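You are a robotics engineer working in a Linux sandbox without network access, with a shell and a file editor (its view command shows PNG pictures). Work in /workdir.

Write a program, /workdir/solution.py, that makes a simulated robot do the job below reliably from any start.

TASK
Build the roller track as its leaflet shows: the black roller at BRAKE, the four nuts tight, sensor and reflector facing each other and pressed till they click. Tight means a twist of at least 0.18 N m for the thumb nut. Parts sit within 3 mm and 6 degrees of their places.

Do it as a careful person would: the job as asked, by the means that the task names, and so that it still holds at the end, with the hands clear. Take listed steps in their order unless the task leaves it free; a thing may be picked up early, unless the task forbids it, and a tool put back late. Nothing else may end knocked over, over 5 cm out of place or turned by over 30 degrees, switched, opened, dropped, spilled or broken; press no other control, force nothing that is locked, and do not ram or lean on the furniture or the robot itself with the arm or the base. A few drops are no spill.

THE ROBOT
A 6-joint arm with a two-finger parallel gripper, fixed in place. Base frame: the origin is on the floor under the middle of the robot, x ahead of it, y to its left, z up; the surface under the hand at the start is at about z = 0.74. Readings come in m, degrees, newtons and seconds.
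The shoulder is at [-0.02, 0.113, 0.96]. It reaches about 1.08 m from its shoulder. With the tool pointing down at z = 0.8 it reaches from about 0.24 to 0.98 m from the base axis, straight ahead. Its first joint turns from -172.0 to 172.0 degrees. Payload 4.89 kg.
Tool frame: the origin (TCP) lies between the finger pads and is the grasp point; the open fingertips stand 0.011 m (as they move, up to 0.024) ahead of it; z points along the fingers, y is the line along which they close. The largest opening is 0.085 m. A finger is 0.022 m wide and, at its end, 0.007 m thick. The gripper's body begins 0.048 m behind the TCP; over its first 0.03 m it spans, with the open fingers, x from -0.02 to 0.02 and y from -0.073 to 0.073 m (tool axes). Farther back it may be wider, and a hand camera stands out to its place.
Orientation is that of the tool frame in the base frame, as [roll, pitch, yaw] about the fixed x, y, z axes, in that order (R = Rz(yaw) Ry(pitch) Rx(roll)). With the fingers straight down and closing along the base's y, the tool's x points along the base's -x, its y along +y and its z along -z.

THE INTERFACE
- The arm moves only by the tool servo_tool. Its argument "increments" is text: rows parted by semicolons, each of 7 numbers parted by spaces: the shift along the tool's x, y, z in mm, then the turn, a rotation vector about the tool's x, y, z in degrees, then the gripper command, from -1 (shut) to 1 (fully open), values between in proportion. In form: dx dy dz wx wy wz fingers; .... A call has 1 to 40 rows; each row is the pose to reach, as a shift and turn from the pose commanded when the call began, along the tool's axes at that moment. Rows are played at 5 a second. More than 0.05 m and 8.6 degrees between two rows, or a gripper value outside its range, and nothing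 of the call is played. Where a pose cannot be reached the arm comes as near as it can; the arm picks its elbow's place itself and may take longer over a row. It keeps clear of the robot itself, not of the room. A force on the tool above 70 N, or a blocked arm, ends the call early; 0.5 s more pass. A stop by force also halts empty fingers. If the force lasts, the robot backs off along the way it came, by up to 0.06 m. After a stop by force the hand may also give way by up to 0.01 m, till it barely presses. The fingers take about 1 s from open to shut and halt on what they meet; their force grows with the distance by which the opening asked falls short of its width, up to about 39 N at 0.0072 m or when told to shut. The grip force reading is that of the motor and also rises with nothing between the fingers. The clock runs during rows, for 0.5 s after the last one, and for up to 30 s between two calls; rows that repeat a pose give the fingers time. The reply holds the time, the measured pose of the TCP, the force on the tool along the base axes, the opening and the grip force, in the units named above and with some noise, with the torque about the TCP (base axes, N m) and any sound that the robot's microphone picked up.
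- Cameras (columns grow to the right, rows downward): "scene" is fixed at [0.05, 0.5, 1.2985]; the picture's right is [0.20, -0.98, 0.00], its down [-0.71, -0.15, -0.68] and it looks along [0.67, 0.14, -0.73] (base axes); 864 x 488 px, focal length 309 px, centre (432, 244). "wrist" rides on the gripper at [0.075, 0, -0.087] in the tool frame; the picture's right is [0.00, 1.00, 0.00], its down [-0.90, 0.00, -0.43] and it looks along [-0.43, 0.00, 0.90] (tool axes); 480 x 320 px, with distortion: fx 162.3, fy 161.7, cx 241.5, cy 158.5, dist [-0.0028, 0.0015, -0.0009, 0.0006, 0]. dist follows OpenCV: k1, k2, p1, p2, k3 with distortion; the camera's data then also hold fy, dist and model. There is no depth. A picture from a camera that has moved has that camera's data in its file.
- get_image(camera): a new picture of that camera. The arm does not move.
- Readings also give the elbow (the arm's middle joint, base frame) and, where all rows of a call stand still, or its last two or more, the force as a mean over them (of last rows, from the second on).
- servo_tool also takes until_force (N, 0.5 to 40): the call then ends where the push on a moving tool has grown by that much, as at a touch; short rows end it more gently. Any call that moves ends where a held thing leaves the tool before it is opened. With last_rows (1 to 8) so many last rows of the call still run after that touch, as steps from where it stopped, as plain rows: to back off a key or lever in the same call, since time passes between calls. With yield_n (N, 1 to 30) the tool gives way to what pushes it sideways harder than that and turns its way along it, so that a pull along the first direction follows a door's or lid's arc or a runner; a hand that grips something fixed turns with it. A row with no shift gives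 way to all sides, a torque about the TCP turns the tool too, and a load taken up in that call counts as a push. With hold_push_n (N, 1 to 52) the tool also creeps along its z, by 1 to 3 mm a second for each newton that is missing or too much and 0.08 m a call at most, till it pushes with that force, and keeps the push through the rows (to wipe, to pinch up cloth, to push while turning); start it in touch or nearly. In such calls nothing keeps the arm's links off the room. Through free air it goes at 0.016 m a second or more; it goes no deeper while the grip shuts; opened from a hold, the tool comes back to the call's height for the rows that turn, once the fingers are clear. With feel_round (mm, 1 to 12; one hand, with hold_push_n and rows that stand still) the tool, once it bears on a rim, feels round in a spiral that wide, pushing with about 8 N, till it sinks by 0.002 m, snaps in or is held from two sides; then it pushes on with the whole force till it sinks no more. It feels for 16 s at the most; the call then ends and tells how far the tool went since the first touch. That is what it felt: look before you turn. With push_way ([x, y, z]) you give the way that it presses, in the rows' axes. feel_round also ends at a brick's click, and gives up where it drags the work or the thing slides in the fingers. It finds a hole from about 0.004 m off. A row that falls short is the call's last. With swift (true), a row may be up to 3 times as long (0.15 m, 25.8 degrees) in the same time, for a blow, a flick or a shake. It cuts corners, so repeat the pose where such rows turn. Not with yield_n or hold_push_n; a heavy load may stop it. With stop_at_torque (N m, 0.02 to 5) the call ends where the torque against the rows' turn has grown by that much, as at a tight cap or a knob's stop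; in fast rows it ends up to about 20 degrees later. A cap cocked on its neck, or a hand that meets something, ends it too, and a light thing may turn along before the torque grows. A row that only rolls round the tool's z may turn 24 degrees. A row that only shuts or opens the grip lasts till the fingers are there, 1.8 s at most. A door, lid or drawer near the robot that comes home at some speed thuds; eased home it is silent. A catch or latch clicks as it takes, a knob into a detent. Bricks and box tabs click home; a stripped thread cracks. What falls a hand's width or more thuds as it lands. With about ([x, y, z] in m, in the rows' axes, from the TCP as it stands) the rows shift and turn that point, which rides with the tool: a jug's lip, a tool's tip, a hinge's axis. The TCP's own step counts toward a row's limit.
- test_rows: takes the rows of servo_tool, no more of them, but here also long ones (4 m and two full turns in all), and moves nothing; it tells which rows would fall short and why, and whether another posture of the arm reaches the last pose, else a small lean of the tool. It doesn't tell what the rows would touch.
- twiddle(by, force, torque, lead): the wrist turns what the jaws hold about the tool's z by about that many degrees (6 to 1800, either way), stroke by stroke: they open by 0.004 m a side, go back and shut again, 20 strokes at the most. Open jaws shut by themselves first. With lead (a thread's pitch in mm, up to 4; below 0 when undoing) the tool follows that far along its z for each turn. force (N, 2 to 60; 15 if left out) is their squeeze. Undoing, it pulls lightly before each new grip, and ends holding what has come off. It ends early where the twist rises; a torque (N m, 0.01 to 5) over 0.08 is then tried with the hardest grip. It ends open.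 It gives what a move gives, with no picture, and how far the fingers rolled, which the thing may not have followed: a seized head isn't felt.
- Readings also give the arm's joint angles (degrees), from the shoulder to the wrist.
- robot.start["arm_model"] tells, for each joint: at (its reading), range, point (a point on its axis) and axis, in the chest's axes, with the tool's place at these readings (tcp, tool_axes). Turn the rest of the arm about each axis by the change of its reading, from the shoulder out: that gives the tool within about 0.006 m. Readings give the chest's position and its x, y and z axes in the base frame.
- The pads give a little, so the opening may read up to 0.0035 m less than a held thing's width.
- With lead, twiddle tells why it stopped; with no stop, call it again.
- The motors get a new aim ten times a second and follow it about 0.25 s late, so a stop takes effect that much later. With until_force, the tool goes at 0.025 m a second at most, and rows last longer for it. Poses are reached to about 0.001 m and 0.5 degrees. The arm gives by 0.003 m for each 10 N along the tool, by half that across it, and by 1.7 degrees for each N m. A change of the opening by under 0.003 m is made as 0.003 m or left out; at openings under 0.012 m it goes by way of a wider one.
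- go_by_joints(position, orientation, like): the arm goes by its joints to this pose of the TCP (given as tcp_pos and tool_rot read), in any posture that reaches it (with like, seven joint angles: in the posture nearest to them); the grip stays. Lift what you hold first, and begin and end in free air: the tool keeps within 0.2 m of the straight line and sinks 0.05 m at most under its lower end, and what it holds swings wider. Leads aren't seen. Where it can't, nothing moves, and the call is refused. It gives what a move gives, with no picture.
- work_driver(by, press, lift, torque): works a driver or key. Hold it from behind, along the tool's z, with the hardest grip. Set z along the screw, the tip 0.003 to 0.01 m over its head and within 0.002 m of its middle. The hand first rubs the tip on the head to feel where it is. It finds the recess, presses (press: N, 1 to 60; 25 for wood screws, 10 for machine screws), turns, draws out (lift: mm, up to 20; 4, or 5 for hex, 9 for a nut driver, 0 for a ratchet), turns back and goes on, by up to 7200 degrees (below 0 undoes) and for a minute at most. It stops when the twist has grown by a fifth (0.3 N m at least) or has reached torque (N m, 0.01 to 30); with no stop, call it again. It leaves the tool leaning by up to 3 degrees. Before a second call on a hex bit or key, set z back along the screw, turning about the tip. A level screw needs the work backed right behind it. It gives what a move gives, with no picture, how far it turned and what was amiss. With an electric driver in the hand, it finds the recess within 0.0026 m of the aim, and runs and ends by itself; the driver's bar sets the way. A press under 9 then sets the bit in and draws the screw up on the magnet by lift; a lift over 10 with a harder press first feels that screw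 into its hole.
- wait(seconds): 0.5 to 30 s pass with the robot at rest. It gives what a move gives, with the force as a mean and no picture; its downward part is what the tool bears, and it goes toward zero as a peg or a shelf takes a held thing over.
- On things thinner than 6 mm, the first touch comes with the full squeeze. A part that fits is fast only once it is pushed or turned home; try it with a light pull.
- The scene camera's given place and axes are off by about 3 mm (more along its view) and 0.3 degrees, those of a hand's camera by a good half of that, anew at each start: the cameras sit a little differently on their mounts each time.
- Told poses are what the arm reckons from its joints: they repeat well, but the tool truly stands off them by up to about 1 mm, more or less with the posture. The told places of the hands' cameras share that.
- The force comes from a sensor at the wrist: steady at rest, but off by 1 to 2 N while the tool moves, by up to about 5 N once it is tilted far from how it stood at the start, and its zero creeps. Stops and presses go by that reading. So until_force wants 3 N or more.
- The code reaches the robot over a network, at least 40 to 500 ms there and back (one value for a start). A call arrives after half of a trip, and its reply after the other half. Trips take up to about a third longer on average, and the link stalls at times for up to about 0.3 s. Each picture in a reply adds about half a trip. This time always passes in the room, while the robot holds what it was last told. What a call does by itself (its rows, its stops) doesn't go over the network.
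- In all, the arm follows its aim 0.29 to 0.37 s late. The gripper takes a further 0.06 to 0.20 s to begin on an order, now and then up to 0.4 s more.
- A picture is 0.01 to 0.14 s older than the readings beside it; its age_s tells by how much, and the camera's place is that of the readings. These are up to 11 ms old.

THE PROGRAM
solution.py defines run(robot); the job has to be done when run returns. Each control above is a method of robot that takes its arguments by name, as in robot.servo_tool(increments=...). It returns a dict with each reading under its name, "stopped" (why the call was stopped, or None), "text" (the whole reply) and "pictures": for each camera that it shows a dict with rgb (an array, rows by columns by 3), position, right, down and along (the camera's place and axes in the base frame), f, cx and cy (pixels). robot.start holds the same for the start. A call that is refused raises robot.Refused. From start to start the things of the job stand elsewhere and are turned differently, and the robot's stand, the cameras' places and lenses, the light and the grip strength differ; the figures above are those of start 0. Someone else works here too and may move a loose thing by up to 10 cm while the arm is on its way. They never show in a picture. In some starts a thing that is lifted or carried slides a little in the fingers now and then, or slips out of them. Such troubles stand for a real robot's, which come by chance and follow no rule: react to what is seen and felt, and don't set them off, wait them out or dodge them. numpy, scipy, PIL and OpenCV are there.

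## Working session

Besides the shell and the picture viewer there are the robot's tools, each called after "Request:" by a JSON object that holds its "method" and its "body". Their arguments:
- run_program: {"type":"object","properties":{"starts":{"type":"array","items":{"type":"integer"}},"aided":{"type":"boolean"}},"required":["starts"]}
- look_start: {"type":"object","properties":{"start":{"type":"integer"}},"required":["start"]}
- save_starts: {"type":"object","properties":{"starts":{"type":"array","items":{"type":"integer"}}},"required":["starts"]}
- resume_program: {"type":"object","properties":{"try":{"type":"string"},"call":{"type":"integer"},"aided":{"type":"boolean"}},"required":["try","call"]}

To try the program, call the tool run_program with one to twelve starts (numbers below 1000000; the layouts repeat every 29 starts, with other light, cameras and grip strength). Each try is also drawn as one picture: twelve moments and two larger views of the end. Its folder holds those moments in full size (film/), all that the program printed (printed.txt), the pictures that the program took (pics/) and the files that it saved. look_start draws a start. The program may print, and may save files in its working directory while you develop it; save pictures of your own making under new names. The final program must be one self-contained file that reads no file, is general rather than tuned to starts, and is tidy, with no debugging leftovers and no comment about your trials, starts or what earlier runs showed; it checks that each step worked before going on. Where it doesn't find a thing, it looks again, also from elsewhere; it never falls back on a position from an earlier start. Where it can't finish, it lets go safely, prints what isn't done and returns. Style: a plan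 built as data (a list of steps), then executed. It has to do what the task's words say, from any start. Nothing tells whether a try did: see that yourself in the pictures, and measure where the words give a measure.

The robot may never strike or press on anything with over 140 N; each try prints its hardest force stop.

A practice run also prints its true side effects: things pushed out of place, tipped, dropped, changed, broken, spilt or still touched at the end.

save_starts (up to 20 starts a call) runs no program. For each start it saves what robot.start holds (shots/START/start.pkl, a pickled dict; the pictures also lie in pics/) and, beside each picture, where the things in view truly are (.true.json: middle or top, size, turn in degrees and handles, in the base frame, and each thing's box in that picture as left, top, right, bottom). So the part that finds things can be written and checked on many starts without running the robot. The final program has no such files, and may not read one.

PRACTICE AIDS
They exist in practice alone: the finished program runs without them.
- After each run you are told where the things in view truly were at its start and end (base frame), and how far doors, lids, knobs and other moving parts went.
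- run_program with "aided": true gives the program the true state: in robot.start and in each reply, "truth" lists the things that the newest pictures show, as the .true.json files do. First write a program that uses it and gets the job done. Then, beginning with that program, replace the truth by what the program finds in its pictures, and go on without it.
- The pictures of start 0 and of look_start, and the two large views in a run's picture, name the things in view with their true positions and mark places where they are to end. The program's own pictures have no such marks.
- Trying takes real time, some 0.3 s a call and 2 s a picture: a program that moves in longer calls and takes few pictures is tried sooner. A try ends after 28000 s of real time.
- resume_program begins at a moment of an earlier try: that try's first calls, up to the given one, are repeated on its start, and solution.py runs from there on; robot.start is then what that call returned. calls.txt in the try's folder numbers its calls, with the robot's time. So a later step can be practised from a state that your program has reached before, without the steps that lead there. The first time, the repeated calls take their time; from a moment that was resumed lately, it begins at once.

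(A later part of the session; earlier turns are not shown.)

```bash
cd /workdir; cat src/f_job.py
```

```text
# ---------------------------------------------------------------------------------------------
# Building
# ---------------------------------------------------------------------------------------------

RETRIES = 5


@dataclass(eq=False)
class Seat:
    kind: Kind
    pose: Pose          # in the frame's axes
    entry: float        # how far above its seat the part first meets the frame
    catch: float = 0.0  # how far above its seat it rests till it is fastened


class Builder:
    HOVER = 70

    def __init__(self, robot):
        self.arm = Arm(robot)
        self.bench = Bench(self.arm)
        self.outlooks = cycle((swing, y, distance) for swing in (0, 45, -45)
                              for y, distance in ((-70, 420), (-250, 340), (50, 340)))
        self.taken_at = None    # the tool's pose where it took the held part
        self.begun = None       # the seat for which a part was last taken

    # Getting about

    def travel(self, goal):
        """Up, across and down. Wide turns are made away from the leaflet."""
        arm, bench = self.arm, self.bench
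        change = np.linalg.norm((arm.pose.inv * goal).six.reshape(2, 3), axis=1)
        stops = []
        if np.hypot(*(goal.p - arm.pose.p)[:2]) > 25 or change[1] > 20:
            hang = FINGERTIP + (0 if bench.held is None else 22)
            stops = [pose + max(bench.table + 118 + hang - pose.p[2], 0) * Z for pose in (arm.pose, goal)]
            if change[1] > 35:
                stops[1:1] = [pose + bench.front.R[:, 1] * min(-40 - bench.front.inv(pose.p)[1], 0) for pose in stops]
        arm.move(*map(arm.drawn_in, stops + [goal]))

    def look_at(self, target, distance, azimuth=None, tilt=0):
        """Goes where the target shows in the middle of the picture, as far as the arm reaches."""
        azimuth = heading(self.arm.shoulder - target) if azimuth is None else azimuth
        pose = self.arm.drawn_in(self.bench.facing(target, azimuth, distance, tilt))
        while self.bench.clearance(pose, self.arm.opening, self.bench.obstacles()) < 20:
            pose = self.arm.drawn_in(pose + 15 * Z)
        self.travel(pose)

    # The frame

    def find_frame(self):
        arm, bench = self.arm, self.bench
        foot, ahead = np.r_[arm.shoulder[:2], bench.table], heading(arm.pose.p - arm.shoulder)
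        for swing in (0, 40, -40, 80, -80):
            target = foot + turn(Z, ahead + swing) @ (720, 0, 0)
            for _ in range(2):
                arm.move(arm.drawn_in(bench.facing(target, heading(foot - target), 520, 8)))
                view = bench.picture()
                guess = frame_guess(view, bench.table)
                if guess is None:
                    break
                target = guess.p
            else:
                parts = [Thing(seat.kind, place) for seat, place in bench.mounted.items()]
                fits = [fit([view], FRAME, guess * half, ON_TABLE, reaches=(5, 4, 3, 3, 2, 2), attached=parts)
                        for half in spins(Z, (0, 180))]
                pose, agreement, _ = max(fits, key=lambda found: found[1])
                if agreement > 0.65:
                    bench.frame = pose
                    if bench.front is None:
                        bench.front = pose * Pose(R=turn(Z, 0 if pose.R[:, 1] @ (pose.p - foot) > 0 else 180))
                        bench.fixtures.append(Thing(LEAFLET, bench.front))
                    return
        raise Trouble("the frame isn't to be seen")

    def calibrate(self):
        """Looks at the frame from several sides, which shows how the camera sits on the hand."""
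        bench, views = self.bench, []
        for swing, distance, tilt in ((0, 400, 20), (-85, 250, 0), (-35, 230, -15), (35, 240, 22), (85, 250, 0)):
            self.look_at(bench.front((0, -15, 45)), distance, bench.toward_robot() + swing, tilt)
            views.append(bench.picture())
            views[-1].mask_hand(views[-1].tool, self.arm.width, 8)
        pose, agreement, mount = fit(views, FRAME, bench.frame, (9, 9, 0.2, 0.04, 0.04, 3), mount=bench.mount,
                                     reaches=(6, 5, 4, 3, 2, 2, 1.5, 1.5))
        if agreement < 0.7:
            raise Trouble("the pictures of the frame don't agree")
        bench.mount, bench.table = mount, pose.p[2]
        bench.frame = Pose(pose.p, turn(Z, heading(pose.R[:, 0])))

    def survey(self):
        """Looks over the table, each time from elsewhere."""
        swing, y, distance = next(self.outlooks)
        for x in (-330, 0, 330):
            self.look_at(self.bench.front((x, y, 0)), distance, self.bench.toward_robot() + swing, 10)
            self.bench.observe()

    def draw_frame_near(self):
        """Slides the frame toward the robot if a stud or peg is out of the upright hand's reach."""
        arm, bench = self.arm, self.bench
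        inward = unit((arm.shoulder - bench.frame.p) * (1, 1, 0))
        farthest = [(x, y, STUD_TOP + 45) for x, y in STUDS] + [(PEG_X, y, PEG_TOP + 60) for y in (-PEG_Y, PEG_Y)]
        excess = max(arm.posture(Pose(p, down(0)))[0] for p in bench.frame(farthest)) - arm.STRETCH
        if excess < 0:
            return
        bar = Pose(bench.frame((0, 0, 33)), down(bench.toward_robot()))
        arm.opening = 45
        self.travel(bar + 90 * Z)
        if arm.touch(bar, step=5):
            raise Trouble("the hand met something over the frame's middle bar")
        arm.fingers(0)
        if abs(arm.width - 21) > 4:
            raise Trouble("the fingers missed the frame's middle bar")
        pull = min(excess + 6, 42)
        arm.through(arm.pose + (pull + 3) * inward, arm.pose + pull * inward, step=3)
        bench.frame = bench.frame + (arm.pose.p - bar.p) * (1, 1, 0)
        self.let_go(45)
        self.look_at(bench.frame((0, 0, 45)), 260)
        if not bench.measure_frame(bench.picture()):
            raise Trouble("the frame isn't where it was drawn")

    # Finding a part

    def find(self, kind):
        """A loose part of this kind, seen from near by."""
        bench = self.bench
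        for _ in range(7):
            known = [thing for thing in bench.loose if thing.kind is kind]
            if not known:
                self.survey()
                continue
            thing = min(known, key=lambda thing: np.linalg.norm(thing.pose.p - bench.frame.p) - 400 * thing.score)
            if kind.faces and not thing.sure:
                self.study(thing)
            if thing in bench.loose:
                return thing
        raise Trouble(f"no {kind.name} is to be seen")

    def study(self, thing):
        """Looks at a sensor or reflector from several sides till it is clear how it lies."""
        arm, bench, views = self.arm, self.bench, []
        lengthwise = heading(thing.pose.R[:, 2 if abs(thing.pose.R[2, 2]) < 0.5 else 0])
        outward = heading(thing.pose.p - arm.shoulder)
        sides = [lengthwise + swing for swing in (35, 215, -35, 145) if abs(wrap(lengthwise + swing - outward)) > 32]
        arm.opening = 70
        if thing.seen_from > 260:
            bench.loose.remove(thing)
        for azimuth in sides:
            self.look_at(thing.pose.p, 185, azimuth, -18)
            views.append(bench.observe())
            if thing not in bench.loose:
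                return
            best, second = attitudes(views, thing, bench.table)
            if len(views) > 1 and best.score > second.score + 35:
                break
        thing.pose, thing.sure = best.pose, True

    def free_spot(self):
        """A patch of bare table before the frame."""
        bench = self.bench
        self.look_at(bench.front((0, -200, 0)), 380, bench.toward_robot(), 15)
        view = bench.observe()
        patch = np.array([(x, y, 0) for x, y in product(range(-45, 46, 9), repeat=2)])
        spots = bench.front([(x, y, 0) for x, y in product(range(-260, 261, 20), range(-300, -130, 20))])

        def merit(spot):
            room = min(thing.kind.shape.distance(thing.pose.inv([spot + 20 * Z])) for thing in bench.obstacles())
            bare = view.at(view.colours["table"] & view.free, spot + patch).mean()
            return 600 * bare + room - 0.1 * np.linalg.norm(spot - bench.front((0, -220, 0)))

        return np.r_[max(spots, key=merit)[:2], bench.table]

    # Choosing grasps

    def hold_cost(self, tool, opening, obstacles):
        """How tight and awkward it is to come and go with the tool in this pose."""
        poses = [tool * Pose(-back * Z) for back in (0, 22, self.HOVER)]
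        if not self.arm.reaches(tool + 26 * Z, *poses[:2]):
            return np.inf
        room = min(self.bench.clearance(pose, opening, obstacles) for pose in poses)
        return np.inf if room < 0.5 else 4 * max(4 - room, 0) + abs(self.arm.posture(tool)[1] - 20) / 30

    def route(self, thing, seat, stations=()):
        """The cheapest way to the seat, as (pose, grasp) for each taking and each putting. If no
        grasp fits both ends, the part is put down at stations on the way."""
        kind, obstacles = thing.kind, self.bench.obstacles(but=thing)
        seats = [self.bench.frame * seat.pose * symmetry for symmetry in kind.symmetries]
        grasps = kind.grasps + (kind.turning if stations else [])
        queue, done, order = [], set(), count()

        def offer(cost, chain, poses, grasps):
            for pose, grasp in product(poses, grasps):
                lean = angle(pose.R @ grasp.tool.R[:, 2], -Z)
                if lean < 58:
                    heappush(queue, (cost + grasp.cost + lean * lean / 150, next(order), False, chain + [(pose, grasp)]))

        offer(0, [], [thing.pose * symmetry for symmetry in kind.symmetries], grasps)
        while queue:
            cost, _, checked, chain = heappop(queue)
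            (pose, grasp), holding = chain[-1], len(chain) % 2
            state = id(grasp if holding else pose)
            if state in done or cost == np.inf:
                continue
            if not checked:
                opening = grasp.width + (RELEASE if pose in seats else 2 * kind.margin)
                heappush(queue, (cost + self.hold_cost(pose * grasp.tool, opening, obstacles), next(order), True, chain))
                continue
            done.add(state)
            if pose in seats:
                return chain
            if holding:
                offer(cost, chain, seats if grasp in kind.grasps else [], [grasp])
                offer(cost + 40, chain, stations, [grasp])
            else:
                offer(cost, chain, [pose], grasps)
        return None

    # Taking and putting

    def take(self, thing, pose, grasp):
        arm, bench, name = self.arm, self.bench, thing.kind.name
        relative = thing.pose.inv * pose * grasp.tool
        arm.opening = grasp.width + 2 * thing.kind.margin
        for _ in range(3):
            aim = thing.pose * relative
            self.travel(aim * Pose(-self.HOVER * Z))
            bench.observe()
            if thing not in bench.loose:
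                raise Trouble(f"the {name} isn't where it was")
            if np.abs((aim.inv * thing.pose * relative).six).max() < 6:
                break
        aim = thing.pose * relative
        arm.move(arm.drawn_in(aim * Pose(-45 * Z)), step=10)
        if arm.touch(aim * Pose(-12 * Z), step=4) or arm.touch(aim):
            raise Trouble(f"the fingers met something at the {name}")
        arm.fingers(0)
        bench.loose.remove(thing)
        if not -7 < arm.width - grasp.width < 3:
            arm.fingers(max(grasp.width, arm.width) + 2 * thing.kind.margin)
            raise Trouble(f"the fingers missed the {name}")
        bench.held, self.taken_at = Thing(thing.kind, grasp.tool.inv), aim
        if thing.kind in ROLLERS and thing.pose.p[2] > bench.table + 18 and not bench.cradle_under(thing):
            bench.fixtures.append(Thing(CRADLE, thing.pose))
        arm.move(aim + 20 * Z, arm.drawn_in(aim * Pose(-30 * Z) + 20 * Z), step=8)
        self.look_in_hand()

    def look_in_hand(self):
        bench = self.bench
        view = bench.picture()
        if bench.measure_held(view) < bench.held.kind.clarity - 0.2:
            raise Trouble(f"the {bench.held.kind.name} sits badly in the fingers")
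        return view

    def hover(self, place, height):
        """Brings the held part over a place in the frame's axes, and returns the tool's pose there."""
        bench = self.bench
        for _ in range(4):
            aim = bench.frame * place * bench.held.pose.inv
            self.travel(aim + height * Z)
            if not bench.measure_frame(self.look_in_hand()):
                raise Trouble("the frame isn't where it was")
            better = bench.frame * place * bench.held.pose.inv
            if not self.arm.reaches(better + -8 * Z):
                raise Trouble(f"the {bench.held.kind.name} has slid too far in the fingers")
            if np.abs((aim.inv * better).six).max() < 2.5:
                break
        return better

    def let_go(self, opening):
        arm = self.arm
        arm.fingers(opening)
        self.bench.held = None
        arm.move(arm.pose * Pose(-25 * Z), arm.drawn_in(arm.pose * Pose(-self.HOVER * Z)), step=10)

    def put_down(self, pose):
        """Sets the held part down on the table."""
        arm, bench, kind = self.arm, self.bench, self.bench.held.kind
        self.travel(pose * bench.held.pose.inv + 25 * Z)
        self.look_in_hand()
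        aim = pose * bench.held.pose.inv
        arm.move(aim + 12 * Z, step=5)
        arm.touch(aim + -8 * Z, force=4, step=1)
        self.let_go(arm.width + 2 * kind.margin)
        bench.loose.append(Thing(kind, pose, seen_from=250))

    def insert(self, seat, place):
        """Lowers the held part into its seat. Where it sticks, it is lifted and measured anew."""
        arm = self.arm
        for attempt in range(3):
            aim = self.hover(place, seat.entry + 16)
            rest = aim.p[2] + seat.catch
            for height in (9, 5.5, 3):
                arm.move(aim + (seat.entry + height) * Z, step=3)
            arm.touch(aim + (seat.catch - 2.5) * Z, step=1.5)
            if arm.pose.p[2] > rest + 3 and (attempt or seat.kind not in ROLLERS):
                arm.feel_round()
                arm.touch(arm.pose + (rest - 2.5 - arm.pose.p[2]) * Z, step=1.5)
            if arm.pose.p[2] < rest + 3:
                return
            arm.move(arm.pose + (aim.p[2] + seat.entry + 16 - arm.pose.p[2]) * Z, step=3)
        raise Trouble(f"the {seat.kind.name} doesn't go home")

    # The steps of the leaflet

    def check(self, seat, lift=0.0, glance=True):
        """Whether the part is in its seat, or so far above it. A glance needs no move."""
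        bench, place = self.bench, seat.pose + lift * Z
        bench.mounted[seat] = place
        for swing in (None, 0, 60) if glance else (0, 60):
            if swing is not None:
                self.arm.opening = 85
                self.look_at(bench.frame(place.p), 210, bench.toward_robot() + swing)
            view = bench.picture()
            if bench.measure_frame(view) and bench.shows(view, seat, place):
                return True
        del bench.mounted[seat]
        return False

    def mount(self, seat):
        arm, bench = self.arm, self.bench
        if self.begun is seat and self.check(seat, seat.catch, glance=False):
            return
        for _ in range(5):
            thing = self.find(seat.kind)
            chain = self.route(thing, seat)
            if chain is None:
                spot = self.free_spot()
                stations = [Pose(spot, turn(Z, yaw)) * rest for rest in seat.kind.rests for yaw in range(0, 360, 30)]
                chain = self.route(thing, seat, stations)
            if chain is None:
                break
            place = bench.frame.inv * chain[1][0]
            self.take(thing, *chain[0])
            if len(chain) > 2:
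                self.put_down(chain[1][0])
                continue
            self.begun, arm.snapped = seat, False
            self.insert(seat, place)
            if seat.kind is NUT:
                arm.twiddle(420)
            self.let_go(arm.width + RELEASE)
            if not self.check(seat, seat.catch):
                raise Trouble(f"the {seat.kind.name} isn't in its seat")
            return
        raise Trouble(f"the {seat.kind.name} can't be got at")

    def come_down(self, seat, opening, height):
        """Lowers the empty hand over a seat till its fingertips are at this height or touch."""
        arm, bench = self.arm, self.bench
        place = Pose([*seat.pose.p[:2], height + FINGERTIP], bench.frame.R.T @ down(bench.toward_robot()))
        self.travel(bench.frame * place + 50 * Z)
        if not bench.measure_frame(bench.picture()):
            raise Trouble("the frame isn't where it was")
        arm.fingers(opening)
        for above in (24, 18):
            arm.move(arm.drawn_in(bench.frame * place + above * Z), step=8)
        return arm.touch(bench.frame * place, step=1.5)

    def tighten(self, seat):
        arm = self.arm
        if self.come_down(seat, 38, RAIL_TOP + 3.5):
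            raise Trouble("the fingers met something at the nut")
        for _ in range(6):
            stopped = arm.twiddle(1800)
            if stopped:
                break
        self.let_go(44)
        if "torque asked" not in (stopped or ""):
            raise Trouble(stopped or "the nut doesn't get tight")
        if not self.check(seat):
            raise Trouble("the nut is tight, but not down on the rail")

    def press(self, seat):
        """Presses on the part's top with shut fingers, harder and harder till it clicks."""
        arm = self.arm
        if not self.come_down(seat, 0, seat.pose.p[2] + 18):
            raise Trouble(f"the fingers don't find the {seat.kind.name}")
        touched, free, depth = arm.pose, arm.reply["force"][2], 0
        while not arm.snapped and arm.reply["force"][2] - free < 45 and depth < 20:
            arm.play([arm.pose + -shift * Z for shift in (0.7, 1.4, 2, 2)])
            depth += 2
        arm.play([arm.pose + shift * Z for shift in np.linspace(0, depth + 4, 5)])
        arm.move(touched + 8 * Z, step=4)
        self.let_go(40)
        if not arm.snapped:
            raise Trouble(f"the {seat.kind.name} doesn't click")
        if not self.check(seat):
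            raise Trouble(f"the {seat.kind.name} isn't down on its bracket")

    def withdraw(self):
        self.arm.opening = 85
        self.look_at(self.bench.front((0, -60, 45)), 380, self.bench.toward_robot())

    # When something goes wrong

    def back_off(self):
        """Gets the hand clear and empty; a held part goes back to where it lay."""
        arm, bench = self.arm, self.bench
        arm.play([arm.pose])
        if arm.width < 5:
            bench.held = None
        if bench.held:
            arm.move(arm.drawn_in(arm.pose + 50 * Z), step=8)
            self.travel(self.taken_at + 35 * Z)
            arm.touch(self.taken_at, force=4, step=1.5)
            self.let_go(arm.width + 2 * bench.held.kind.margin)
        else:
            self.let_go(max(arm.opening, arm.width + RELEASE))

    def recover(self):
        """Backs off, and looks what has become of the parts and the frame."""
        arm, bench = self.arm, self.bench
        self.back_off()
        if bench.front is None:
            return
        arm.opening = 85
        self.look_at(np.r_[arm.pose.p[:2], bench.table], 330)
        bench.observe()
        self.look_at(bench.frame((0, 0, 45)), 330, bench.toward_robot())
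        if not bench.measure_frame(bench.picture()):
            self.find_frame()


def plan():
    """The steps in the leaflet's order: a name, what does it, and at which seat."""
    steps = [("find the frame", Builder.find_frame), ("calibrate the camera", Builder.calibrate),
             ("find the parts", Builder.survey), ("bring the frame within reach", Builder.draw_frame_near)]
    for i, x in enumerate(SLOTS):
        name, kind = (f"blue roller {i}", BLUE_ROLLER) if i else ("black roller at BRAKE", BLACK_ROLLER)
        steps.append((f"lay in the {name}", Builder.mount, Seat(kind, Pose((x, 0, 46.7)), 17)))
    for i, y in enumerate((60, -60), 1):
        steps.append((f"put on guide rail {i}", Builder.mount, Seat(RAIL, Pose((-8, y, 68)), 28)))
    for i, (x, y) in enumerate(STUDS, 1):
        seat = Seat(NUT, Pose((x, y, RAIL_TOP + 7.4)), 12, catch=6)
        steps += [(f"start thumb nut {i}", Builder.mount, seat), (f"tighten thumb nut {i}", Builder.tighten, seat)]
    steps.append(("put on the end stop", Builder.mount, Seat(END_STOP, Pose((PIN_X, 0, 62)), 20)))
    for kind, y, yaw in ((REFLECTOR, PEG_Y, 180), (SENSOR, -PEG_Y, 0)):
        seat = Seat(kind, Pose((PEG_X, y, 82), turn(Z, yaw)), 14, catch=1.3)
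        steps += [(f"put on the {kind.name}", Builder.mount, seat), (f"click the {kind.name} home", Builder.press, seat)]
    return steps + [("clear the hand", Builder.withdraw)]


def run(robot):
    builder, steps = Builder(robot), plan()

    def works(name, *actions):
        try:
            for action, *arguments in actions:
                action(builder, *arguments)
        except (Trouble, robot.Refused) as trouble:
            print(f"{name}: {trouble}"[:80])
            return False
        return True

    for i, (name, *action) in enumerate(steps):
        log("==", name)  #D
        if not (works(name, action) or any(works(name, [Builder.recover], action) for _ in range(RETRIES))):
            works("let go", [Builder.back_off])
            print("Not done:", ", ".join(step[0] for step in steps[i:])[:60])
            return
    print("The roller track is built.")
```

```bash
cd /workdir; cat src/a_geom.py src/b_parts.py
```

```text
"""Builds the roller track of the leaflet: rollers, rails, nuts, end stop, reflector and sensor.

Lengths are in mm and angles in degrees. Things are found by their colour in the hand camera's
pictures and measured by fitting the edges of their models to the edges seen.
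"""
from dataclasses import dataclass, field
from functools import cache
from heapq import heappop, heappush
from itertools import count, cycle, product

import cv2
import numpy as np
from scipy.optimize import minimize
from scipy.spatial import cKDTree
from scipy.spatial.transform import Rotation

X, Y, Z = np.eye(3)
TABLE_HEIGHT = 740.0


class Trouble(Exception):
    """Something didn't work; the step may be tried again."""


# ---------------------------------------------------------------------------------------------
# Geometry
# ---------------------------------------------------------------------------------------------

def turn(axis, degrees):
    return cv2.Rodrigues(np.radians(degrees) * np.asarray(axis, float))[0]


def unit(v):
    v = np.asarray(v, float)
    return v / np.maximum(np.linalg.norm(v, axis=-1, keepdims=True), 1e-12)


def heading(v):
    return np.degrees(np.arctan2(v[1], v[0]))


def angle(a, b):
    return np.degrees(np.arccos(np.clip(unit(a) @ unit(b), -1, 1)))


def wrap(degrees):
    return (degrees + 180) % 360 - 180


def down(azimuth):
    """The tool pointing down, with its x (the camera's side) toward this azimuth."""
    return turn(Z, azimuth) @ np.diag([1.0, -1.0, -1.0])


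class Pose:
    """A position p and a rotation R. Calling it carries points out of its own axes."""

    def __init__(self, p=(0, 0, 0), R=np.eye(3)):
        self.p, self.R = np.array(p, float), np.array(R, float)

    def __call__(self, points):
        return np.asarray(points, float) @ self.R.T + self.p

    def __mul__(self, other):
        return Pose(self(other.p), self.R @ other.R)

    def __add__(self, shift):
        return Pose(self.p + shift, self.R)

    @property
    def inv(self):
        return Pose(-self.R.T @ self.p, self.R.T)

    @property
    def six(self):
        """Shift and rotation vector."""
        return np.r_[self.p, Rotation.from_matrix(self.R).as_rotvec(degrees=True)]

    @staticmethod
    def of(six):
        return Pose(six[:3], turn(six[3:], 1))

    def moved(self, six, axes=np.eye(3)):
        """Shifted along the given axes, and turned about them where it stands."""
        return Pose(self.p + axes @ six[:3], turn(axes @ six[3:], 1) @ self.R)


class Shape:
    """Convex solids, which hide and obstruct, and points on the edges that a camera can see."""

    SPACING = 1.5

    def __init__(self):
        self.solids, self.corners, self.rods, self.lines = [], [], [], []

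    def line(self, a, b, face1, face2):
        a, b = np.asarray(a, float), np.asarray(b, float)
        n = max(1, round(np.linalg.norm(b - a) / self.SPACING))
        points = a + np.outer((np.arange(n) + 0.5) / n, b - a)
        self.lines.append(np.hstack([points, np.tile(np.r_[unit(b - a), face1, face2], (n, 1))]))
        return self

    def prism(self, outline, low, high, at=Pose(), solid=True, edges=True):
        """A counter-clockwise outline drawn out along z."""
        flat = np.c_[np.asarray(outline, float), np.zeros(len(outline))]
        sides = unit(np.cross(np.roll(flat, -1, 0) - flat, Z)) @ at.R.T
        bottom, top, up = at(flat + low * Z), at(flat + high * Z), at.R[:, 2]
        if solid:
            normals = np.vstack([sides, up, -up])
            self.solids.append((normals, np.sum(normals * np.vstack([bottom, top[0], bottom[0]]), 1)))
            self.corners.append(np.vstack([bottom, top]))
        for i in range(len(flat) if edges else 0):
            self.line(bottom[i - 1], bottom[i], sides[i - 1], -up)
            self.line(top[i - 1], top[i], sides[i - 1], up)
            self.line(bottom[i], top[i], sides[i - 1], sides[i])
        return self

    def box(self, xs, ys, zs, **how):
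        (x0, x1), (y0, y1) = sorted(xs), sorted(ys)
        return self.prism([(x0, y0), (x1, y0), (x1, y1), (x0, y1)], *zs, **how)

    def ring(self, radius, z, facing, at=Pose(), rim=False):
        """The mouth of a hole in a face, or the rim of a rod."""
        a = np.linspace(0, 2 * np.pi, max(12, round(2 * np.pi * radius / self.SPACING)), endpoint=False)
        out = np.c_[np.cos(a), np.sin(a), 0 * a]
        face = np.tile(facing * Z, (len(a), 1))
        directions = [np.cross(Z, out), face, out if rim else face]
        self.lines.append(np.hstack([at(radius * out + z * Z)] + [v @ at.R.T for v in directions]))
        return self

    def rod(self, radius, low, high, at=Pose(), rims=(-1, 1), edges=True):
        a = np.linspace(0, 2 * np.pi, 16, endpoint=False)
        self.prism(radius * np.c_[np.cos(a), np.sin(a)], low, high, at, edges=False)
        if edges:
            heights = np.arange(low + self.SPACING / 2, high, self.SPACING)
            self.rods.append((at(np.outer(heights, Z)), at.R[:, 2], radius))
            for facing in rims:
                self.ring(radius, high if facing > 0 else low, facing, at, rim=True)
        return self

    def edges(self, eye):
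        """Points on the edges that face the eye, and the edges' directions there."""
        rows = np.vstack(self.lines)
        sight = eye - rows[:, :3]
        rows = rows[(np.sum(sight * rows[:, 6:9], 1) > 0) | (np.sum(sight * rows[:, 9:], 1) > 0)]
        points, along = [rows[:, :3]], [rows[:, 3:6]]
        for middles, axis, radius in self.rods:
            out = eye - middles[0]
            out = out - axis * (out @ axis)
            c = min(radius / max(np.linalg.norm(out), 1e-6), 0.99)
            for side in (-1, 1):
                across = side * np.sqrt(1 - c * c) * np.cross(axis, unit(out))
                points.append(middles + radius * (c * unit(out) + across))
                along.append(np.tile(axis, (len(middles), 1)))
        return np.vstack(points), np.vstack(along)

    def hides(self, eye, points, margin=-0.15):
        hidden = np.zeros(len(points), bool)
        for normals, offsets in self.solids:
            rate = normals @ (points - eye).T
            t = (offsets + margin - normals @ eye)[:, None] / np.where(np.abs(rate) < 1e-9, 1e-9, rate)
            enters, leaves = np.where(rate < 0, t, 0).max(0), np.where(rate >= 0, t, 1).min(0)
            hidden |= np.maximum(enters, 0) < np.minimum(leaves, 1)
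        return hidden

    def distance(self, points):
        """How near the nearest of the points comes, up to 90 mm; below 0 inside."""
        corners = np.vstack(self.corners)
        points = points[np.all((points > corners.min(0) - 90) & (points < corners.max(0) + 90), 1)]
        return min((normals @ points.T - offsets[:, None]).max(0).min(initial=90) for normals, offsets in self.solids)


# ---------------------------------------------------------------------------------------------
# The parts. The frame's origin is on the table under its middle; its x points to the end stop
# and its y to the red bracket. A part's origin is its middle, with the axes it has when mounted.
# ---------------------------------------------------------------------------------------------

SLOTS = [-146 + 46 * k for k in range(7)]          # the first is the one marked BRAKE
STUDS = list(product((-123, 107), (-60, 60)))
STUD_TOP, RAIL_TOP, PLATE_TOP = 88, 76, 60
PEG_X, PEG_Y, PEG_TOP = 61, 86, 74
PIN_X, PIN_TOP = 168, 64
ALONG_Y = Pose(R=turn(X, -90))
ON_TABLE = (30, 30, 0, 0, 0, 20)                   # how far a pose may be off, axis by axis
RELEASE = 6                                        # how much wider the fingers open at a seat
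FINGERTIP = 23.7                                   # ahead of the TCP, with the fingers nearly shut


def frame_shape():
    shape = Shape()
    outline = [(-180, 4), (180, 4), (180, PLATE_TOP)]
    for x in SLOTS[::-1]:
        outline += [(x + 7.4, PLATE_TOP), (x + 4.5, 57), (x + 4.5, 43),
                    (x - 4.5, 43), (x - 4.5, 57), (x - 7.4, PLATE_TOP)]
    outline.append((-180, PLATE_TOP))
    for side in (-1, 1):
        plate = sorted((53 * side, 67 * side))
        shape.prism(outline, *plate, at=Pose(R=turn(X, 90)), solid=False)
        shape.box((-180, 180), plate, (4, 43), edges=False)
        for tooth in zip([-180] + [x + 4.5 for x in SLOTS], [x - 4.5 for x in SLOTS] + [180]):
            shape.box(tooth, plate, (42, PLATE_TOP - 1), edges=False)
        shape.rod(3.8, 44, PIN_TOP - 1, Pose((PIN_X, 25 * side, 0)), rims=(1,))
        shape.box((PEG_X - 13.2, PEG_X + 13.2), (67 * side, 100 * side), (48.3, PLATE_TOP))
        shape.box((PEG_X - 4, PEG_X + 4), (PEG_Y * side - 4, PEG_Y * side + 4), (PLATE_TOP, PEG_TOP), edges=False)
        shape.line((PEG_X - 12, 93 * side, PLATE_TOP), (PEG_X + 12, 93 * side, PLATE_TOP), Z, Z)
    for x, y in STUDS:
        shape.rod(2.8, PLATE_TOP, STUD_TOP - 1.5, Pose((x, y, 0)), rims=(1,))
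    for x, top in ((-165.2, 23), (0, 23.8), (PIN_X, 43.8)):
        shape.box((x - 10.9, x + 10.9), (-53, 53), (4, top))
    return shape


def drilled_bar(half, radius, holes):
    shape = Shape().box(*[(-h, h) for h in half])
    for hole, facing in product(holes, (-1, 1)):
        shape.ring(radius, facing * half[2], facing, Pose((*hole, 0)))
    return shape


@dataclass
class Grasp:
    tool: Pose          # in the part's axes
    width: float
    cost: float = 0.0


def grasp(contact, approach, closing, past, width, cost=0.0):
    """The pads meet the part round the contact point; the fingertips reach so far past it."""
    approach = unit(approach)
    axes = np.c_[np.cross(closing, approach), closing, approach]
    return Grasp(Pose(np.asarray(contact, float) - (FINGERTIP - past) * approach, axes), width, cost)


def turning_grasps(half, closing, width, middle=(0, 0, 0)):
    """Grasps of a block over each face and slanting over each edge round the closing axis."""
    a, b = [axis for axis in (X, Y, Z) if not axis @ closing]
    found = []
    for sign_a, sign_b, slant, side in product((-1, 1), (-1, 1), (0, 35, 45, 55, 90), (-1, 1)):
        c, s = np.cos(np.radians(slant)), np.sin(np.radians(slant))
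        inset = min(a @ half, b @ half, 11)
        contact = middle + sign_a * a * (a @ half - inset) * (slant < 90) + sign_b * b * (b @ half - inset) * (slant > 0)
        rooms = [(2 * (axis @ half) - inset - 2.5 - 11 * across) / ahead
                 for axis, ahead, across in ((a, c, s), (b, s, c)) if ahead > 0.1]
        found.append(grasp(contact, -sign_a * c * a - sign_b * s * b, side * closing, min(*rooms, 7), width))
    return found


@dataclass(eq=False)
class Kind:
    name: str
    colour: str
    shape: Shape
    rests: list = None              # the ways it can lie on the table, as poses over the table
    symmetries: list = None
    grasps: list = None             # those with which it can be mounted
    turning: list = field(default_factory=list)     # those with which it can be turned over
    faces: list = None              # for each: points a mm apart, its normal, and the points' tints
    margin: float = 5.0             # between finger and part before the fingers shut
    clarity: float = 0.78           # the share of its edges that shows in a good picture
    spread: tuple = ON_TABLE
    play: tuple = (2, 1, 1, 0.1, 2, 0.5)            # how far it may be off in the fingers


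def resting(shape, *rotations):
    return [Pose(-Z * (np.vstack(shape.corners) @ R.T)[:, 2].min(), R) for R in rotations]


def spins(axis, angles):
    return [Pose(R=turn(axis, a)) for a in angles]


def roller_kind(name, colour):
    shape = Shape().rod(15, -48.7, 48.7, ALONG_Y, rims=())
    for end in (-1, 1):
        shape.ring(14.2, 49.7 * end, end, ALONG_Y, rim=True).ring(12, 50 * end, end, ALONG_Y)
        shape.rod(3.9, *sorted((51 * end, 66 * end)), ALONG_Y, rims=(end,))
    grasps = [grasp((0, -shift, 0), turn(X, lean) @ -Z, X, past, 30, cost=(10 - past) + shift / 2)
              for lean in (0, -8, -15, -21, -27, 10) for past, shift in ((10, 0), (7.5, 0), (5.5, 0), (7, 6))]
    symmetries = [a * b for a in spins(Z, (0, 180)) for b in spins(Y, (0, -8, 8, -15, 15))]
    return Kind(name, colour, shape, [Pose(20 * Z)], symmetries, grasps, margin=6,
                spread=(30, 30, 3, 0, 0, 20))


def rail_kind():
    shape = drilled_bar((150, 8, 8), 3.4, [(-115, 0), (115, 0)])
    grasps = [grasp((x, 0, 0), -Z, -Y, 5, 16, cost) for x, cost in ((18, 0), (35, 8))]
    return Kind("guide rail", "white", shape, resting(shape, np.eye(3)), spins(Z, (0, 180)), grasps)


def nut_kind():
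    shape = Shape().rod(12.9, -2, 7.2).rod(7, -7.4, -1, edges=False).ring(3, 7.2, 1)
    grasps = [grasp((0, 0, 2.5), turn(Y, lean) @ -Z, Y, 6.5 - abs(lean) / 8, 26) for lean in (0, 10, -10, 20, -20)]
    return Kind("thumb nut", "dark", shape, resting(shape, np.eye(3)), spins(Z, range(0, 360, 15)),
                grasps[:1], grasps[1:], clarity=0.6, play=(2, 0.5, 0.6, 0, 0, 0))


def stop_kind():
    half = np.array([9, 40, 18])
    shape = drilled_bar(half, 4.4, [(0, -25), (0, 25)])
    grasps = [grasp((0, 0, 6), turn(X, lean) @ -Z, X, 8, 18) for lean in (0, -10, -20, 10, 20)]
    return Kind("end stop", "orange", shape, resting(shape, np.eye(3)), spins(Z, (0, 180)), grasps)


def optic_kind(name, colour, window):
    """Sensor and reflector: a block with a socket below, an arrow on top and a window toward y."""
    half = np.array([11, 9, 22])
    shape = Shape().box(*[(-h, h) for h in half])
    if window == "lens":
        shape.rod(8, 8, 13, Pose((0, 0, 11)) * ALONG_Y, edges=False)
    else:
        shape.box((-9, 9), (8, 11.5), (0, 20), edges=False)
    depth = np.vstack(shape.corners)[:, 1].max()
    faces = []
    for axis, side in product((X, Y, Z), (-1, 1)):
        x, y, z = np.array(list(product(*[[side * h] if a else np.arange(2 - h, h - 1) for a, h in zip(axis, half)]))).T
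        pane = (y == 9) & (np.hypot(x, z - 11) < 8 if window == "lens" else z >= 0)
        arrow, socket = (z == 22) & (y > -6) & (abs(x) < (6 - y) * 0.55), (z == -22) & (abs(x) < 5) & (abs(y) < 5)
        points = np.c_[x, np.where(pane, depth, y), z]
        blur = np.exp(-np.sum((points[:, None] - points) ** 2, 2) / 4.5)
        faces.append((points, side * axis, blur @ np.select([pane, arrow, socket], [0.2, 0, 0.45], 1) / blur.sum(1)))
    rests = resting(shape, np.eye(3), *[turn(X, 90) @ turn(Z, a) for a in (0, 90, 180, 270)], turn(X, 180))
    grasps = [grasp((0, 0, 11), -Z, side * X, 11, 22) for side in (-1, 1)]
    turning = (turning_grasps(half, X, 22) + turning_grasps(half, Y, 9 + depth, (0, (depth - 9) / 2, 0)))
    return Kind(name, colour, shape, rests, [Pose()], grasps, turning, faces, margin=7)


SEAM = np.array([(*side * half * axis + along * np.cross(Z, axis) - 6 * Z, *side * axis)
                 for axis, half in ((X, 11), (Y, 9)) for side in (-1, 1) for along in range(-7, 8)])
FRAME = frame_shape()
BLUE_ROLLER, BLACK_ROLLER = roller_kind("blue roller", "blue"), roller_kind("black roller", "dark")
RAIL, NUT, END_STOP = rail_kind(), nut_kind(), stop_kind()
SENSOR, REFLECTOR = optic_kind("sensor", "yellow", "lens"), optic_kind("reflector", "red", "mirror")
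TRACK = Kind("frame", "grey", FRAME)
CRADLE = Kind("cradle", "grey", Shape().box((-25, 25), (-48, 48), (-20, 0)))
LEAFLET = Kind("leaflet", "white", Shape().prism([(135, 0), (260, 0), (260, 300), (215, 300)], -215, 215,
                                                 Pose(R=np.c_[Y, Z, X])))
ROLLERS = [BLUE_ROLLER, BLACK_ROLLER]
KINDS = [*ROLLERS, RAIL, NUT, END_STOP, SENSOR, REFLECTOR]


@dataclass(eq=False)
class Thing:
    kind: Kind
    pose: Pose
    score: float = 0.0
    seen_from: float = np.inf
    sure: bool = False              # whether it is known which way round it lies


def hand_boxes(opening):
    """Boxes round fingers, links, body, wrist and camera: (xs, ys, zs) in the tool's axes."""
    h = opening / 2
    tip = FINGERTIP - 57.2 * (1 - np.sqrt(1 - (opening / 114.3 - 0.11) ** 2))
    boxes = []
    for side in (-1, 1):
        boxes += [((-11, 11), (side * h, side * (h + 7)), (tip - 38, tip)),
                  ((-12, 12), (side * (h + 2), side * (h + 12)), (tip - 46, tip - 5)),
                  ((-13, 13), (side * h, side * (h + 28)), (tip - 56, tip - 44))]
    wide = 58 + opening / 6
    return boxes + [((-20, 20), (-wide, wide), (-80, -52)), ((-40, 40), (-45, 45), (-150, -70)),
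                    ((-55, 55), (-55, 55), (-290, -150)), ((55, 100), (-22, 22), (-120, -74))]


@cache
def hand_points(opening):
    """Points spread through the hand, in the tool's axes."""
    grids = [np.meshgrid(*[np.linspace(*span, 2 + int(abs(span[1] - span[0]) / (7 if i < 6 else 20))) for span in box])
             for i, box in enumerate(hand_boxes(opening))]
    return np.vstack([np.stack(grid, -1).reshape(-1, 3) for grid in grids])
```

```bash
cd /workdir; cat src/c_see.py
```

```text
# ---------------------------------------------------------------------------------------------
# Seeing
# ---------------------------------------------------------------------------------------------

MOUNT_SPREAD = (0.35, 0.35, 0.7, 0.035, 0.035, 0.035)
TABLE_COLOUR = np.array([170, 154, 125], np.float32)


def colour_masks(rgb):
    """Sorts the pixels by colour, with the table top as the measure of cast and brightness."""
    logs = np.log(rgb + 8)
    warm, yellowish = logs[..., 0] - logs[..., 1], logs[..., 1] - logs[..., 2]
    tan = (warm > 0) & (warm < 0.25) & (yellowish > 0.12) & (yellowish < 0.36) & (rgb[..., 0] > 70)
    table = np.median(rgb[tan], 0) if tan.mean() > 0.02 else TABLE_COLOUR
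    even = rgb * (TABLE_COLOUR / table).astype(np.float32)
    hue, saturation, value = cv2.split(cv2.cvtColor(even, cv2.COLOR_RGB2HSV))
    bare = (hue > 24) & (hue < 56) & (saturation > 0.16) & (saturation < 0.42) & (value > 55)
    around = [cv2.blur(cv2.blur(v, (41, 41)), (41, 41)) for v in (value * bare, bare.astype(np.float32))]
    light = value / ((around[0] + 0.5) / (around[1] + 0.5 / TABLE_COLOUR[0]))
    vivid = value * saturation > 25
    neutral = (saturation < 0.15) | ((hue > 150) & (hue < 280) & (saturation < 0.36))
    return {"table": bare,
            "blue": vivid & (hue > 200) & (hue < 240) & (saturation > 0.42),
            "red": vivid & ((hue > 340) | (hue < 13)) & (saturation > 0.3),
            "orange": vivid & (hue >= 13) & (hue < 31) & (saturation > 0.42),
            "yellow": vivid & (hue > 33) & (hue < 60) & (saturation > 0.41 + 0.5 * np.clip(1 - light, 0, 0.5)),
            "white": (saturation < 0.17) & (light > 1.08),
            "dark": ~vivid & ((light < 0.36) | (neutral & (light < 0.8))),
            "grey": neutral}


class View:
    """A picture with its camera. told is the camera's pose as the robot gives it."""

    def __init__(self, picture, mount=Pose()):
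        axes = np.array([picture["right"], picture["down"], picture["along"]]).T
        self.told = Pose(1000 * np.array(picture["position"]), Rotation.from_matrix(axes).as_matrix())
        self.eye = self.told * mount
        self.focal = np.array([picture["f"], picture.get("fy", picture["f"])], float)
        self.centre = np.array([picture["cx"], picture["cy"]], float)
        self.dist = np.array(picture.get("dist", np.zeros(5)), float)
        self.rgb = cv2.GaussianBlur(picture["rgb"].astype(np.float32), (0, 0), 0.6)
        self.colours = colour_masks(self.rgb)
        self.free = np.zeros(self.rgb.shape[:2], bool)
        self.free[3:-3, 3:-3] = True

    def project(self, points):
        q = (points - self.eye.p) @ self.eye.R
        x, y = (np.clip(q[..., i] / np.maximum(q[..., 2], 1e-3), -4, 4) for i in (0, 1))
        r = x * x + y * y
        k1, k2, p1, p2, k3 = self.dist
        m = 1 + r * (k1 + r * (k2 + r * k3))
        bent = [x * m + 2 * p1 * x * y + p2 * (r + 2 * x * x), y * m + p1 * (r + 2 * y * y) + 2 * p2 * x * y]
        return np.stack(bent, -1) * self.focal + self.centre

    def ground(self, pixels, height):
        """Where the rays through these pixels come down to this height."""
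        flat = (np.asarray(pixels, float) - self.centre) / self.focal
        rays = np.c_[flat, np.ones(len(flat))] @ self.eye.R.T
        return self.eye.p + rays * ((height - self.eye.p[2]) / np.minimum(rays[:, 2:], -1e-3))

    def at(self, mask, points):
        """The mask's values where the points appear; nought outside the picture."""
        pixels = np.rint(self.project(points)).astype(int)
        inside = np.all((pixels >= 0) & (pixels < mask.shape[::-1]), -1)
        pixels[~inside] = 0
        return mask[pixels[..., 1], pixels[..., 0]] * inside

    def cover(self, hulls, grow=0):
        """The pixels covered by the convex hulls of these sets of points."""
        mask = np.zeros(self.free.shape, np.uint8)
        for points in hulls:
            if np.any((points - self.eye.p) @ self.eye.R[:, 2] > 5):
                cv2.fillConvexPoly(mask, cv2.convexHull(np.rint(16 * self.project(points)).astype(np.int32)), 1, shift=4)
        return (cv2.dilate(mask, np.ones((2 * grow + 1,) * 2)) if grow else mask) > 0

    def outline(self, shape, pose, grow=0):
        return self.cover([pose(corners) for corners in shape.corners], grow)

    def mask_hand(self, tool, opening, grow):
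        """Leaves the gripper out of the picture's free part."""
        boxes = [np.array(list(product(*box))) for box in hand_boxes(opening)[:7]]
        boxes[6] = np.array(list(product((-20, 20), (-30, 30), (-80, -50))))
        for knuckle, side in ((2, -1), (5, 1)):
            foot = [(15, side * y, -72) for y in (0, 66)]
            boxes[knuckle] = np.vstack([boxes[knuckle], foot])
            boxes[knuckle][-2, 1] = side * min(opening / 2, 10)
        self.free &= ~self.cover([tool(box) for box in boxes], grow)


def match_edges(view, shape, pose, reach, others):
    """For the model's visible edge points: the image's normals, how far along them the nearest
    edge lies, and how clear it is."""
    eye = pose.inv(view.eye.p)
    points, along = shape.edges(eye)
    keep = view.at(view.free, pose(points))
    points, along = points[keep], along[keep]
    keep = ~shape.hides(eye, points)
    points, along = pose(points[keep]), along[keep] @ pose.R.T
    for other, place in others:
        keep = ~other.hides(place.inv(view.eye.p), place.inv(points), 1.5)
        points, along = points[keep], along[keep]
    pixels = view.project(points)
    tangents = unit(view.project(points + 0.5 * along) - pixels)
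    normals = tangents[:, ::-1] * [1, -1]
    pairs = cKDTree(pixels).query_pairs(2.6, output_type="ndarray")
    gaps = pixels[pairs[:, 0]] - pixels[pairs[:, 1]]
    crowded = pairs[np.abs(np.einsum("nkc,nc->nk", normals[pairs], gaps)).max(1) > 0.9]
    keep = ~np.isin(np.arange(len(points)), crowded)
    if not keep.any():
        return None
    points, pixels, tangents, normals = points[keep], pixels[keep], tangents[keep], normals[keep]
    steps = np.arange(-reach - 1, reach + 1.1, 0.5)
    lines = pixels[:, None] + steps[:, None] * normals[:, None]
    profile = 0
    for k in (-1, 0, 1):
        spots = (lines + k * tangents[:, None]).astype(np.float32)
        profile = profile + cv2.remap(view.rgb, spots, None, cv2.INTER_CUBIC, borderMode=cv2.BORDER_REPLICATE) / 3
    slope = np.linalg.norm(profile[:, 2:] - profile[:, :-2], axis=2)
    before, here, after, steps = slope[:, :-2], slope[:, 1:-1], slope[:, 2:], steps[2:-2]
    merit = ((here >= before) & (here > after)) * np.sqrt(here) * np.exp(-(steps / reach) ** 2)
    best = np.arange(len(points)), merit.argmax(1)
    bend = np.minimum(before[best] - 2 * here[best] + after[best], -1e-6)
    offsets = steps[best[1]] + np.clip(0.25 * (before[best] - after[best]) / bend, -0.5, 0.5)
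    return points, normals, offsets, np.clip((here[best] - 3) / 14, 0, 1) * (merit[best] > 0)


def fit(views, shape, pose, spread, axes=np.eye(3), reaches=(4, 3, 2, 2, 1.5), others=(), attached=(), mount=None):
    """Moves the pose, along the given axes and as freely as spread allows, till the model's edges
    lie on those seen. Attached things move with it; others only hide. With mount, the camera's
    error of mounting is fitted as well. Returns the pose, the share of the edges that agree
    (rare directions count more), and the mount."""
    spread = np.r_[spread, np.zeros(6) if mount is None else MOUNT_SPREAD]
    stiffness, total, agreement = 1 / np.maximum(spread, 1e-5) ** 2, np.zeros(12), 0.0
    for reach in reaches:
        normal, pull, shares = np.diag(stiffness), -stiffness * total, []
        group = [(shape, pose)] + [(thing.kind.shape, pose * thing.pose) for thing in attached]
        hiding = group + [(thing.kind.shape, thing.pose) for thing in others]
        for view in views:
            found = [match_edges(view, *member, reach, [h for h in hiding if h is not member]) for member in group]
            if not any(found):
                continue
            points, normals, offsets, clear = map(np.concatenate, zip(*filter(None, found)))
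            q = view.eye.inv(points)
            lateral = normals * view.focal / q[:, 2:]
            g = np.c_[lateral, -np.sum(lateral * q[:, :2], 1) / q[:, 2]]
            world = g @ view.eye.R.T
            jacobian = np.c_[world @ axes, np.radians(np.cross(points - pose.p, world)) @ axes,
                             -g, -np.radians(np.cross(q, g))]
            weights = clear / (1 + (offsets / max(0.45, 0.35 * reach)) ** 2)
            normal += jacobian.T @ (jacobian * weights[:, None])
            pull += jacobian.T @ (weights * offsets)
            rarity = np.sum(normals @ np.linalg.inv(normals.T @ normals + 3 * np.eye(2)) * normals, 1)
            shares.append(rarity @ ((np.abs(offsets) < 0.7) & (clear > 0.1)) / rarity.sum())
        if not shares:
            return pose, 0.0, mount
        step = np.linalg.solve(normal, pull)
        total += step
        pose, agreement = pose.moved(step[:6], axes), np.mean(shares)
        if mount is not None:
            mount = mount * Pose.of(step[6:])
            for view in views:
                view.eye = view.told * mount
    return pose, agreement, mount


def best_fit(view, shape, guesses, spread, enough, **how):
    """Fits from one guess after the other, till one agrees well enough."""
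    best = None, -1
    for guess in guesses:
        pose, agreement, _ = fit([view], shape, guess, spread, **how)
        if agreement > best[1] + 0.05:
            best = pose, agreement
        if best[1] > enough:
            break
    return best


def colour_share(view, kind, pose, others=()):
    """How much of the visible outline of the part's body has the part's colour."""
    body, *window = [pose(corners) for corners in kind.shape.corners[:2 if kind.faces else 1]]
    inside = view.cover([body]) & view.free & ~view.cover(window)
    for other in others:
        inside &= ~view.outline(other.kind.shape, other.pose)
    return (inside & view.colours[kind.colour]).sum() / max(inside.sum(), 15)


def evidence(view, kind, pose):
    """How well arrow, socket, window and seam show where this pose puts them, in pixels."""
    def pixels(points, normals):
        eye = pose.inv(view.eye.p)
        facing = np.maximum(np.sum(unit(eye - points) * normals, 1) - 0.25, 0)
        shown = view.at(view.free, pose(points)) & ~kind.shape.hides(eye, points)
        return shown * facing * view.focal.prod() / np.sum((eye - points) ** 2, 1)

    red = np.array([view.at(view.rgb[..., 0], pose(SEAM[:, :3] + z * Z)) for z in (-3, -0.6, 0.6, 3)]) + 5
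    total = pixels(SEAM[:, :3], SEAM[:, 3:]) @ np.clip(12 * (1 - red[1:3].min(0) / red[::3].min(0)), -1, 1)
    for points, normal, tints in kind.faces:
        weights = pixels(points, normal)
        if weights.any():
            shifts = np.array(list(product((-1, 0, 1), repeat=3)))
            seen = view.at(view.rgb[..., 0] - view.rgb[..., 2], pose(points + shifts[shifts @ normal == 0, None]))
            seen = seen / max(np.percentile(seen[:, weights > 0], 80), 10)
            total -= (16 if normal[2] else 3) * np.min(np.minimum((seen - tints) ** 2, 0.6) @ weights)
    return total


def attitudes(views, thing, table):
    """The two likeliest ways in which a block could lie on its footprint."""
    lying = abs(thing.pose.R[2, 2]) < 0.5
    yaw = heading(thing.pose.R[:, 2 if lying else 0])
    found = []
    for rest in thing.kind.rests:
        if (abs(rest.R[2, 2]) < 0.5) == lying:
            for swing in range(0, 360, 180 if lying else 30):
                R = turn(Z, yaw + swing - heading(rest.R[:, 2 if lying else 0]))
                pose = Pose([*thing.pose.p[:2], table], R) * rest
                pose, agreement, _ = fit(views, thing.kind.shape, pose, (9, 9, 1, 2, 2, 9), reaches=(4, 3, 2, 2, 1.5))
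                score = sum(evidence(view, thing.kind, pose) for view in views) + 60 * agreement
                found.append(Thing(thing.kind, pose, score - 25 * (rest.R[2, 2] < -0.5)))
    found.sort(key=lambda thing: -thing.score)
    return found[0], next(other for other in found if np.linalg.norm((other.pose.inv * found[0].pose).six[3:]) > 45)


def match_blob(view, kind, rest, blob, usable):
    """The pose, lying as rest does, whose outline best covers a blob, and how well it does."""
    rows, columns = np.nonzero(blob)
    spots = view.ground(np.c_[columns, rows], rest.p[2])
    middle = np.r_[spots[:, :2].mean(0), 0]
    pad = 10 + int(0.3 * max(np.ptp(rows), np.ptp(columns)))
    top, left = max(rows.min() - pad, 0), max(columns.min() - pad, 0)
    window = np.s_[top:rows.max() + pad, left:columns.max() + pad]
    seen, counted = blob[window], usable[window]

    def placed(v):
        return Pose(middle + [v[0], v[1], 0], turn(Z, v[2])) * rest

    def misfit(v):
        mask, pose = np.zeros(seen.shape, np.uint8), placed(v)
        window_shows = kind.faces and pose.inv(view.eye.p)[1] > 0
        for corners, shade in zip(kind.shape.corners, (1, 0) if window_shows else (1,)):
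            pixels = view.project(pose(corners)) - (left, top)
            cv2.fillConvexPoly(mask, cv2.convexHull(np.rint(16 * pixels).astype(np.int32)), shade, shift=4)
        mask = (mask > 0) & counted
        return -(mask & seen).sum() / (mask | seen).sum()

    longest = heading(np.linalg.svd(spots[:, :2] - middle[:2], full_matrices=False)[2][0])
    start = min(([0, 0, longest + a] for a in range(0, 360 if kind.faces else 180, 15)), key=misfit)
    simplex = start + np.vstack([np.zeros(3), np.diag([5, 5, 5])])
    best = minimize(misfit, start, method="Nelder-Mead", options={"initial_simplex": simplex, "maxfev": 60})
    return placed(best.x), -best.fun


def detect(view, kind, table, hidden):
    """The parts of this kind that lie on the table, outside the hidden pixels."""
    usable = view.free & ~hidden
    mask = (view.colours[kind.colour] & usable).astype(np.uint8)
    if kind.colour == "dark":
        mask = cv2.morphologyEx(mask, cv2.MORPH_OPEN, np.ones((3, 3)))
    mask = cv2.morphologyEx(mask, cv2.MORPH_CLOSE, np.ones((3, 3)))
    blobs, labels, stats, middles = cv2.connectedComponentsWithStats(mask)
    size = np.sort(np.ptp(kind.shape.corners[0], axis=0))
    things = []
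    for i in range(1, blobs):
        sight = view.ground(middles[i:i + 1], table + 15)[0] - view.eye.p
        area = stats[i, 4] * (sight @ view.eye.R[:, 2]) ** 3 / np.linalg.norm(sight) / view.focal.prod()
        if stats[i, 4] < 20 or angle(sight, -Z) > 62 or not 0.35 * size[0] * size[1] < area < 2.2 * size[1] * size[2]:
            continue
        blob = labels == i
        near, far = (cv2.dilate(blob.astype(np.uint8), np.ones((k, k))) > 0 for k in (7, 17))
        if view.colours["table"][far & ~near & usable].sum() < 0.2 * (far & ~near & usable).sum():
            continue
        best = None
        for rest in kind.rests:
            pose, overlap = match_blob(view, kind, rest + table * Z, blob, usable)
            if overlap < 0.4:
                continue
            pose, agreement, _ = fit([view], kind.shape, pose, kind.spread)
            whole = view.at(usable, pose(kind.shape.corners[0])).mean()
            thing = Thing(kind, pose, (overlap + 2 * agreement) / 3 * whole ** 0.5, np.linalg.norm(sight))
            thing.dbg = (round(overlap, 2), round(agreement, 2), round(whole, 2))  #D
            if best is None or thing.score > best.score:
                best = thing
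        if best is not None and best.score > 0.55:
            things.append(best)
    return things


def frame_guess(view, table):
    """Where grey bars round two windows of bare table show, or None. The ends aren't told apart."""
    cell = 5
    middle = view.ground([view.centre], table)[0]
    grid = np.stack(np.meshgrid(*[np.arange(-950, 950, cell)] * 2, [0]), -1)[:, :, 0] + middle + 35 * Z
    plan = (view.at(view.colours["grey"] & view.free, grid).astype(np.float32)
            - view.at(view.colours["table"] & view.free, grid))
    u, v = np.meshgrid(*[np.arange(-230, 231, cell)] * 2)
    best, found = 0.8, None
    for yaw in range(0, 180, 3):
        x, y = np.abs(np.tensordot(turn(Z, -yaw)[:2, :2], [u, v], 1))
        bars = (x < 180) & (y < 68) & ((y > 52) | (x < 11) | (x > 155))
        bare = ((x > 25) & (x < 135) & (y < 35)) | ((x < 180) & (y > 85) & (y < 110))
        scores = cv2.matchTemplate(plan, (bars / bars.sum() - bare / bare.sum()).astype(np.float32), cv2.TM_CCORR)
        row, column = np.unravel_index(scores.argmax(), scores.shape)
        if scores.max() > best:
            best, found = scores.max(), Pose(grid[row + len(u) // 2, column + len(u) // 2] - 35 * Z, turn(Z, yaw))
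    frame_guess.best = best  #D
    return found
```

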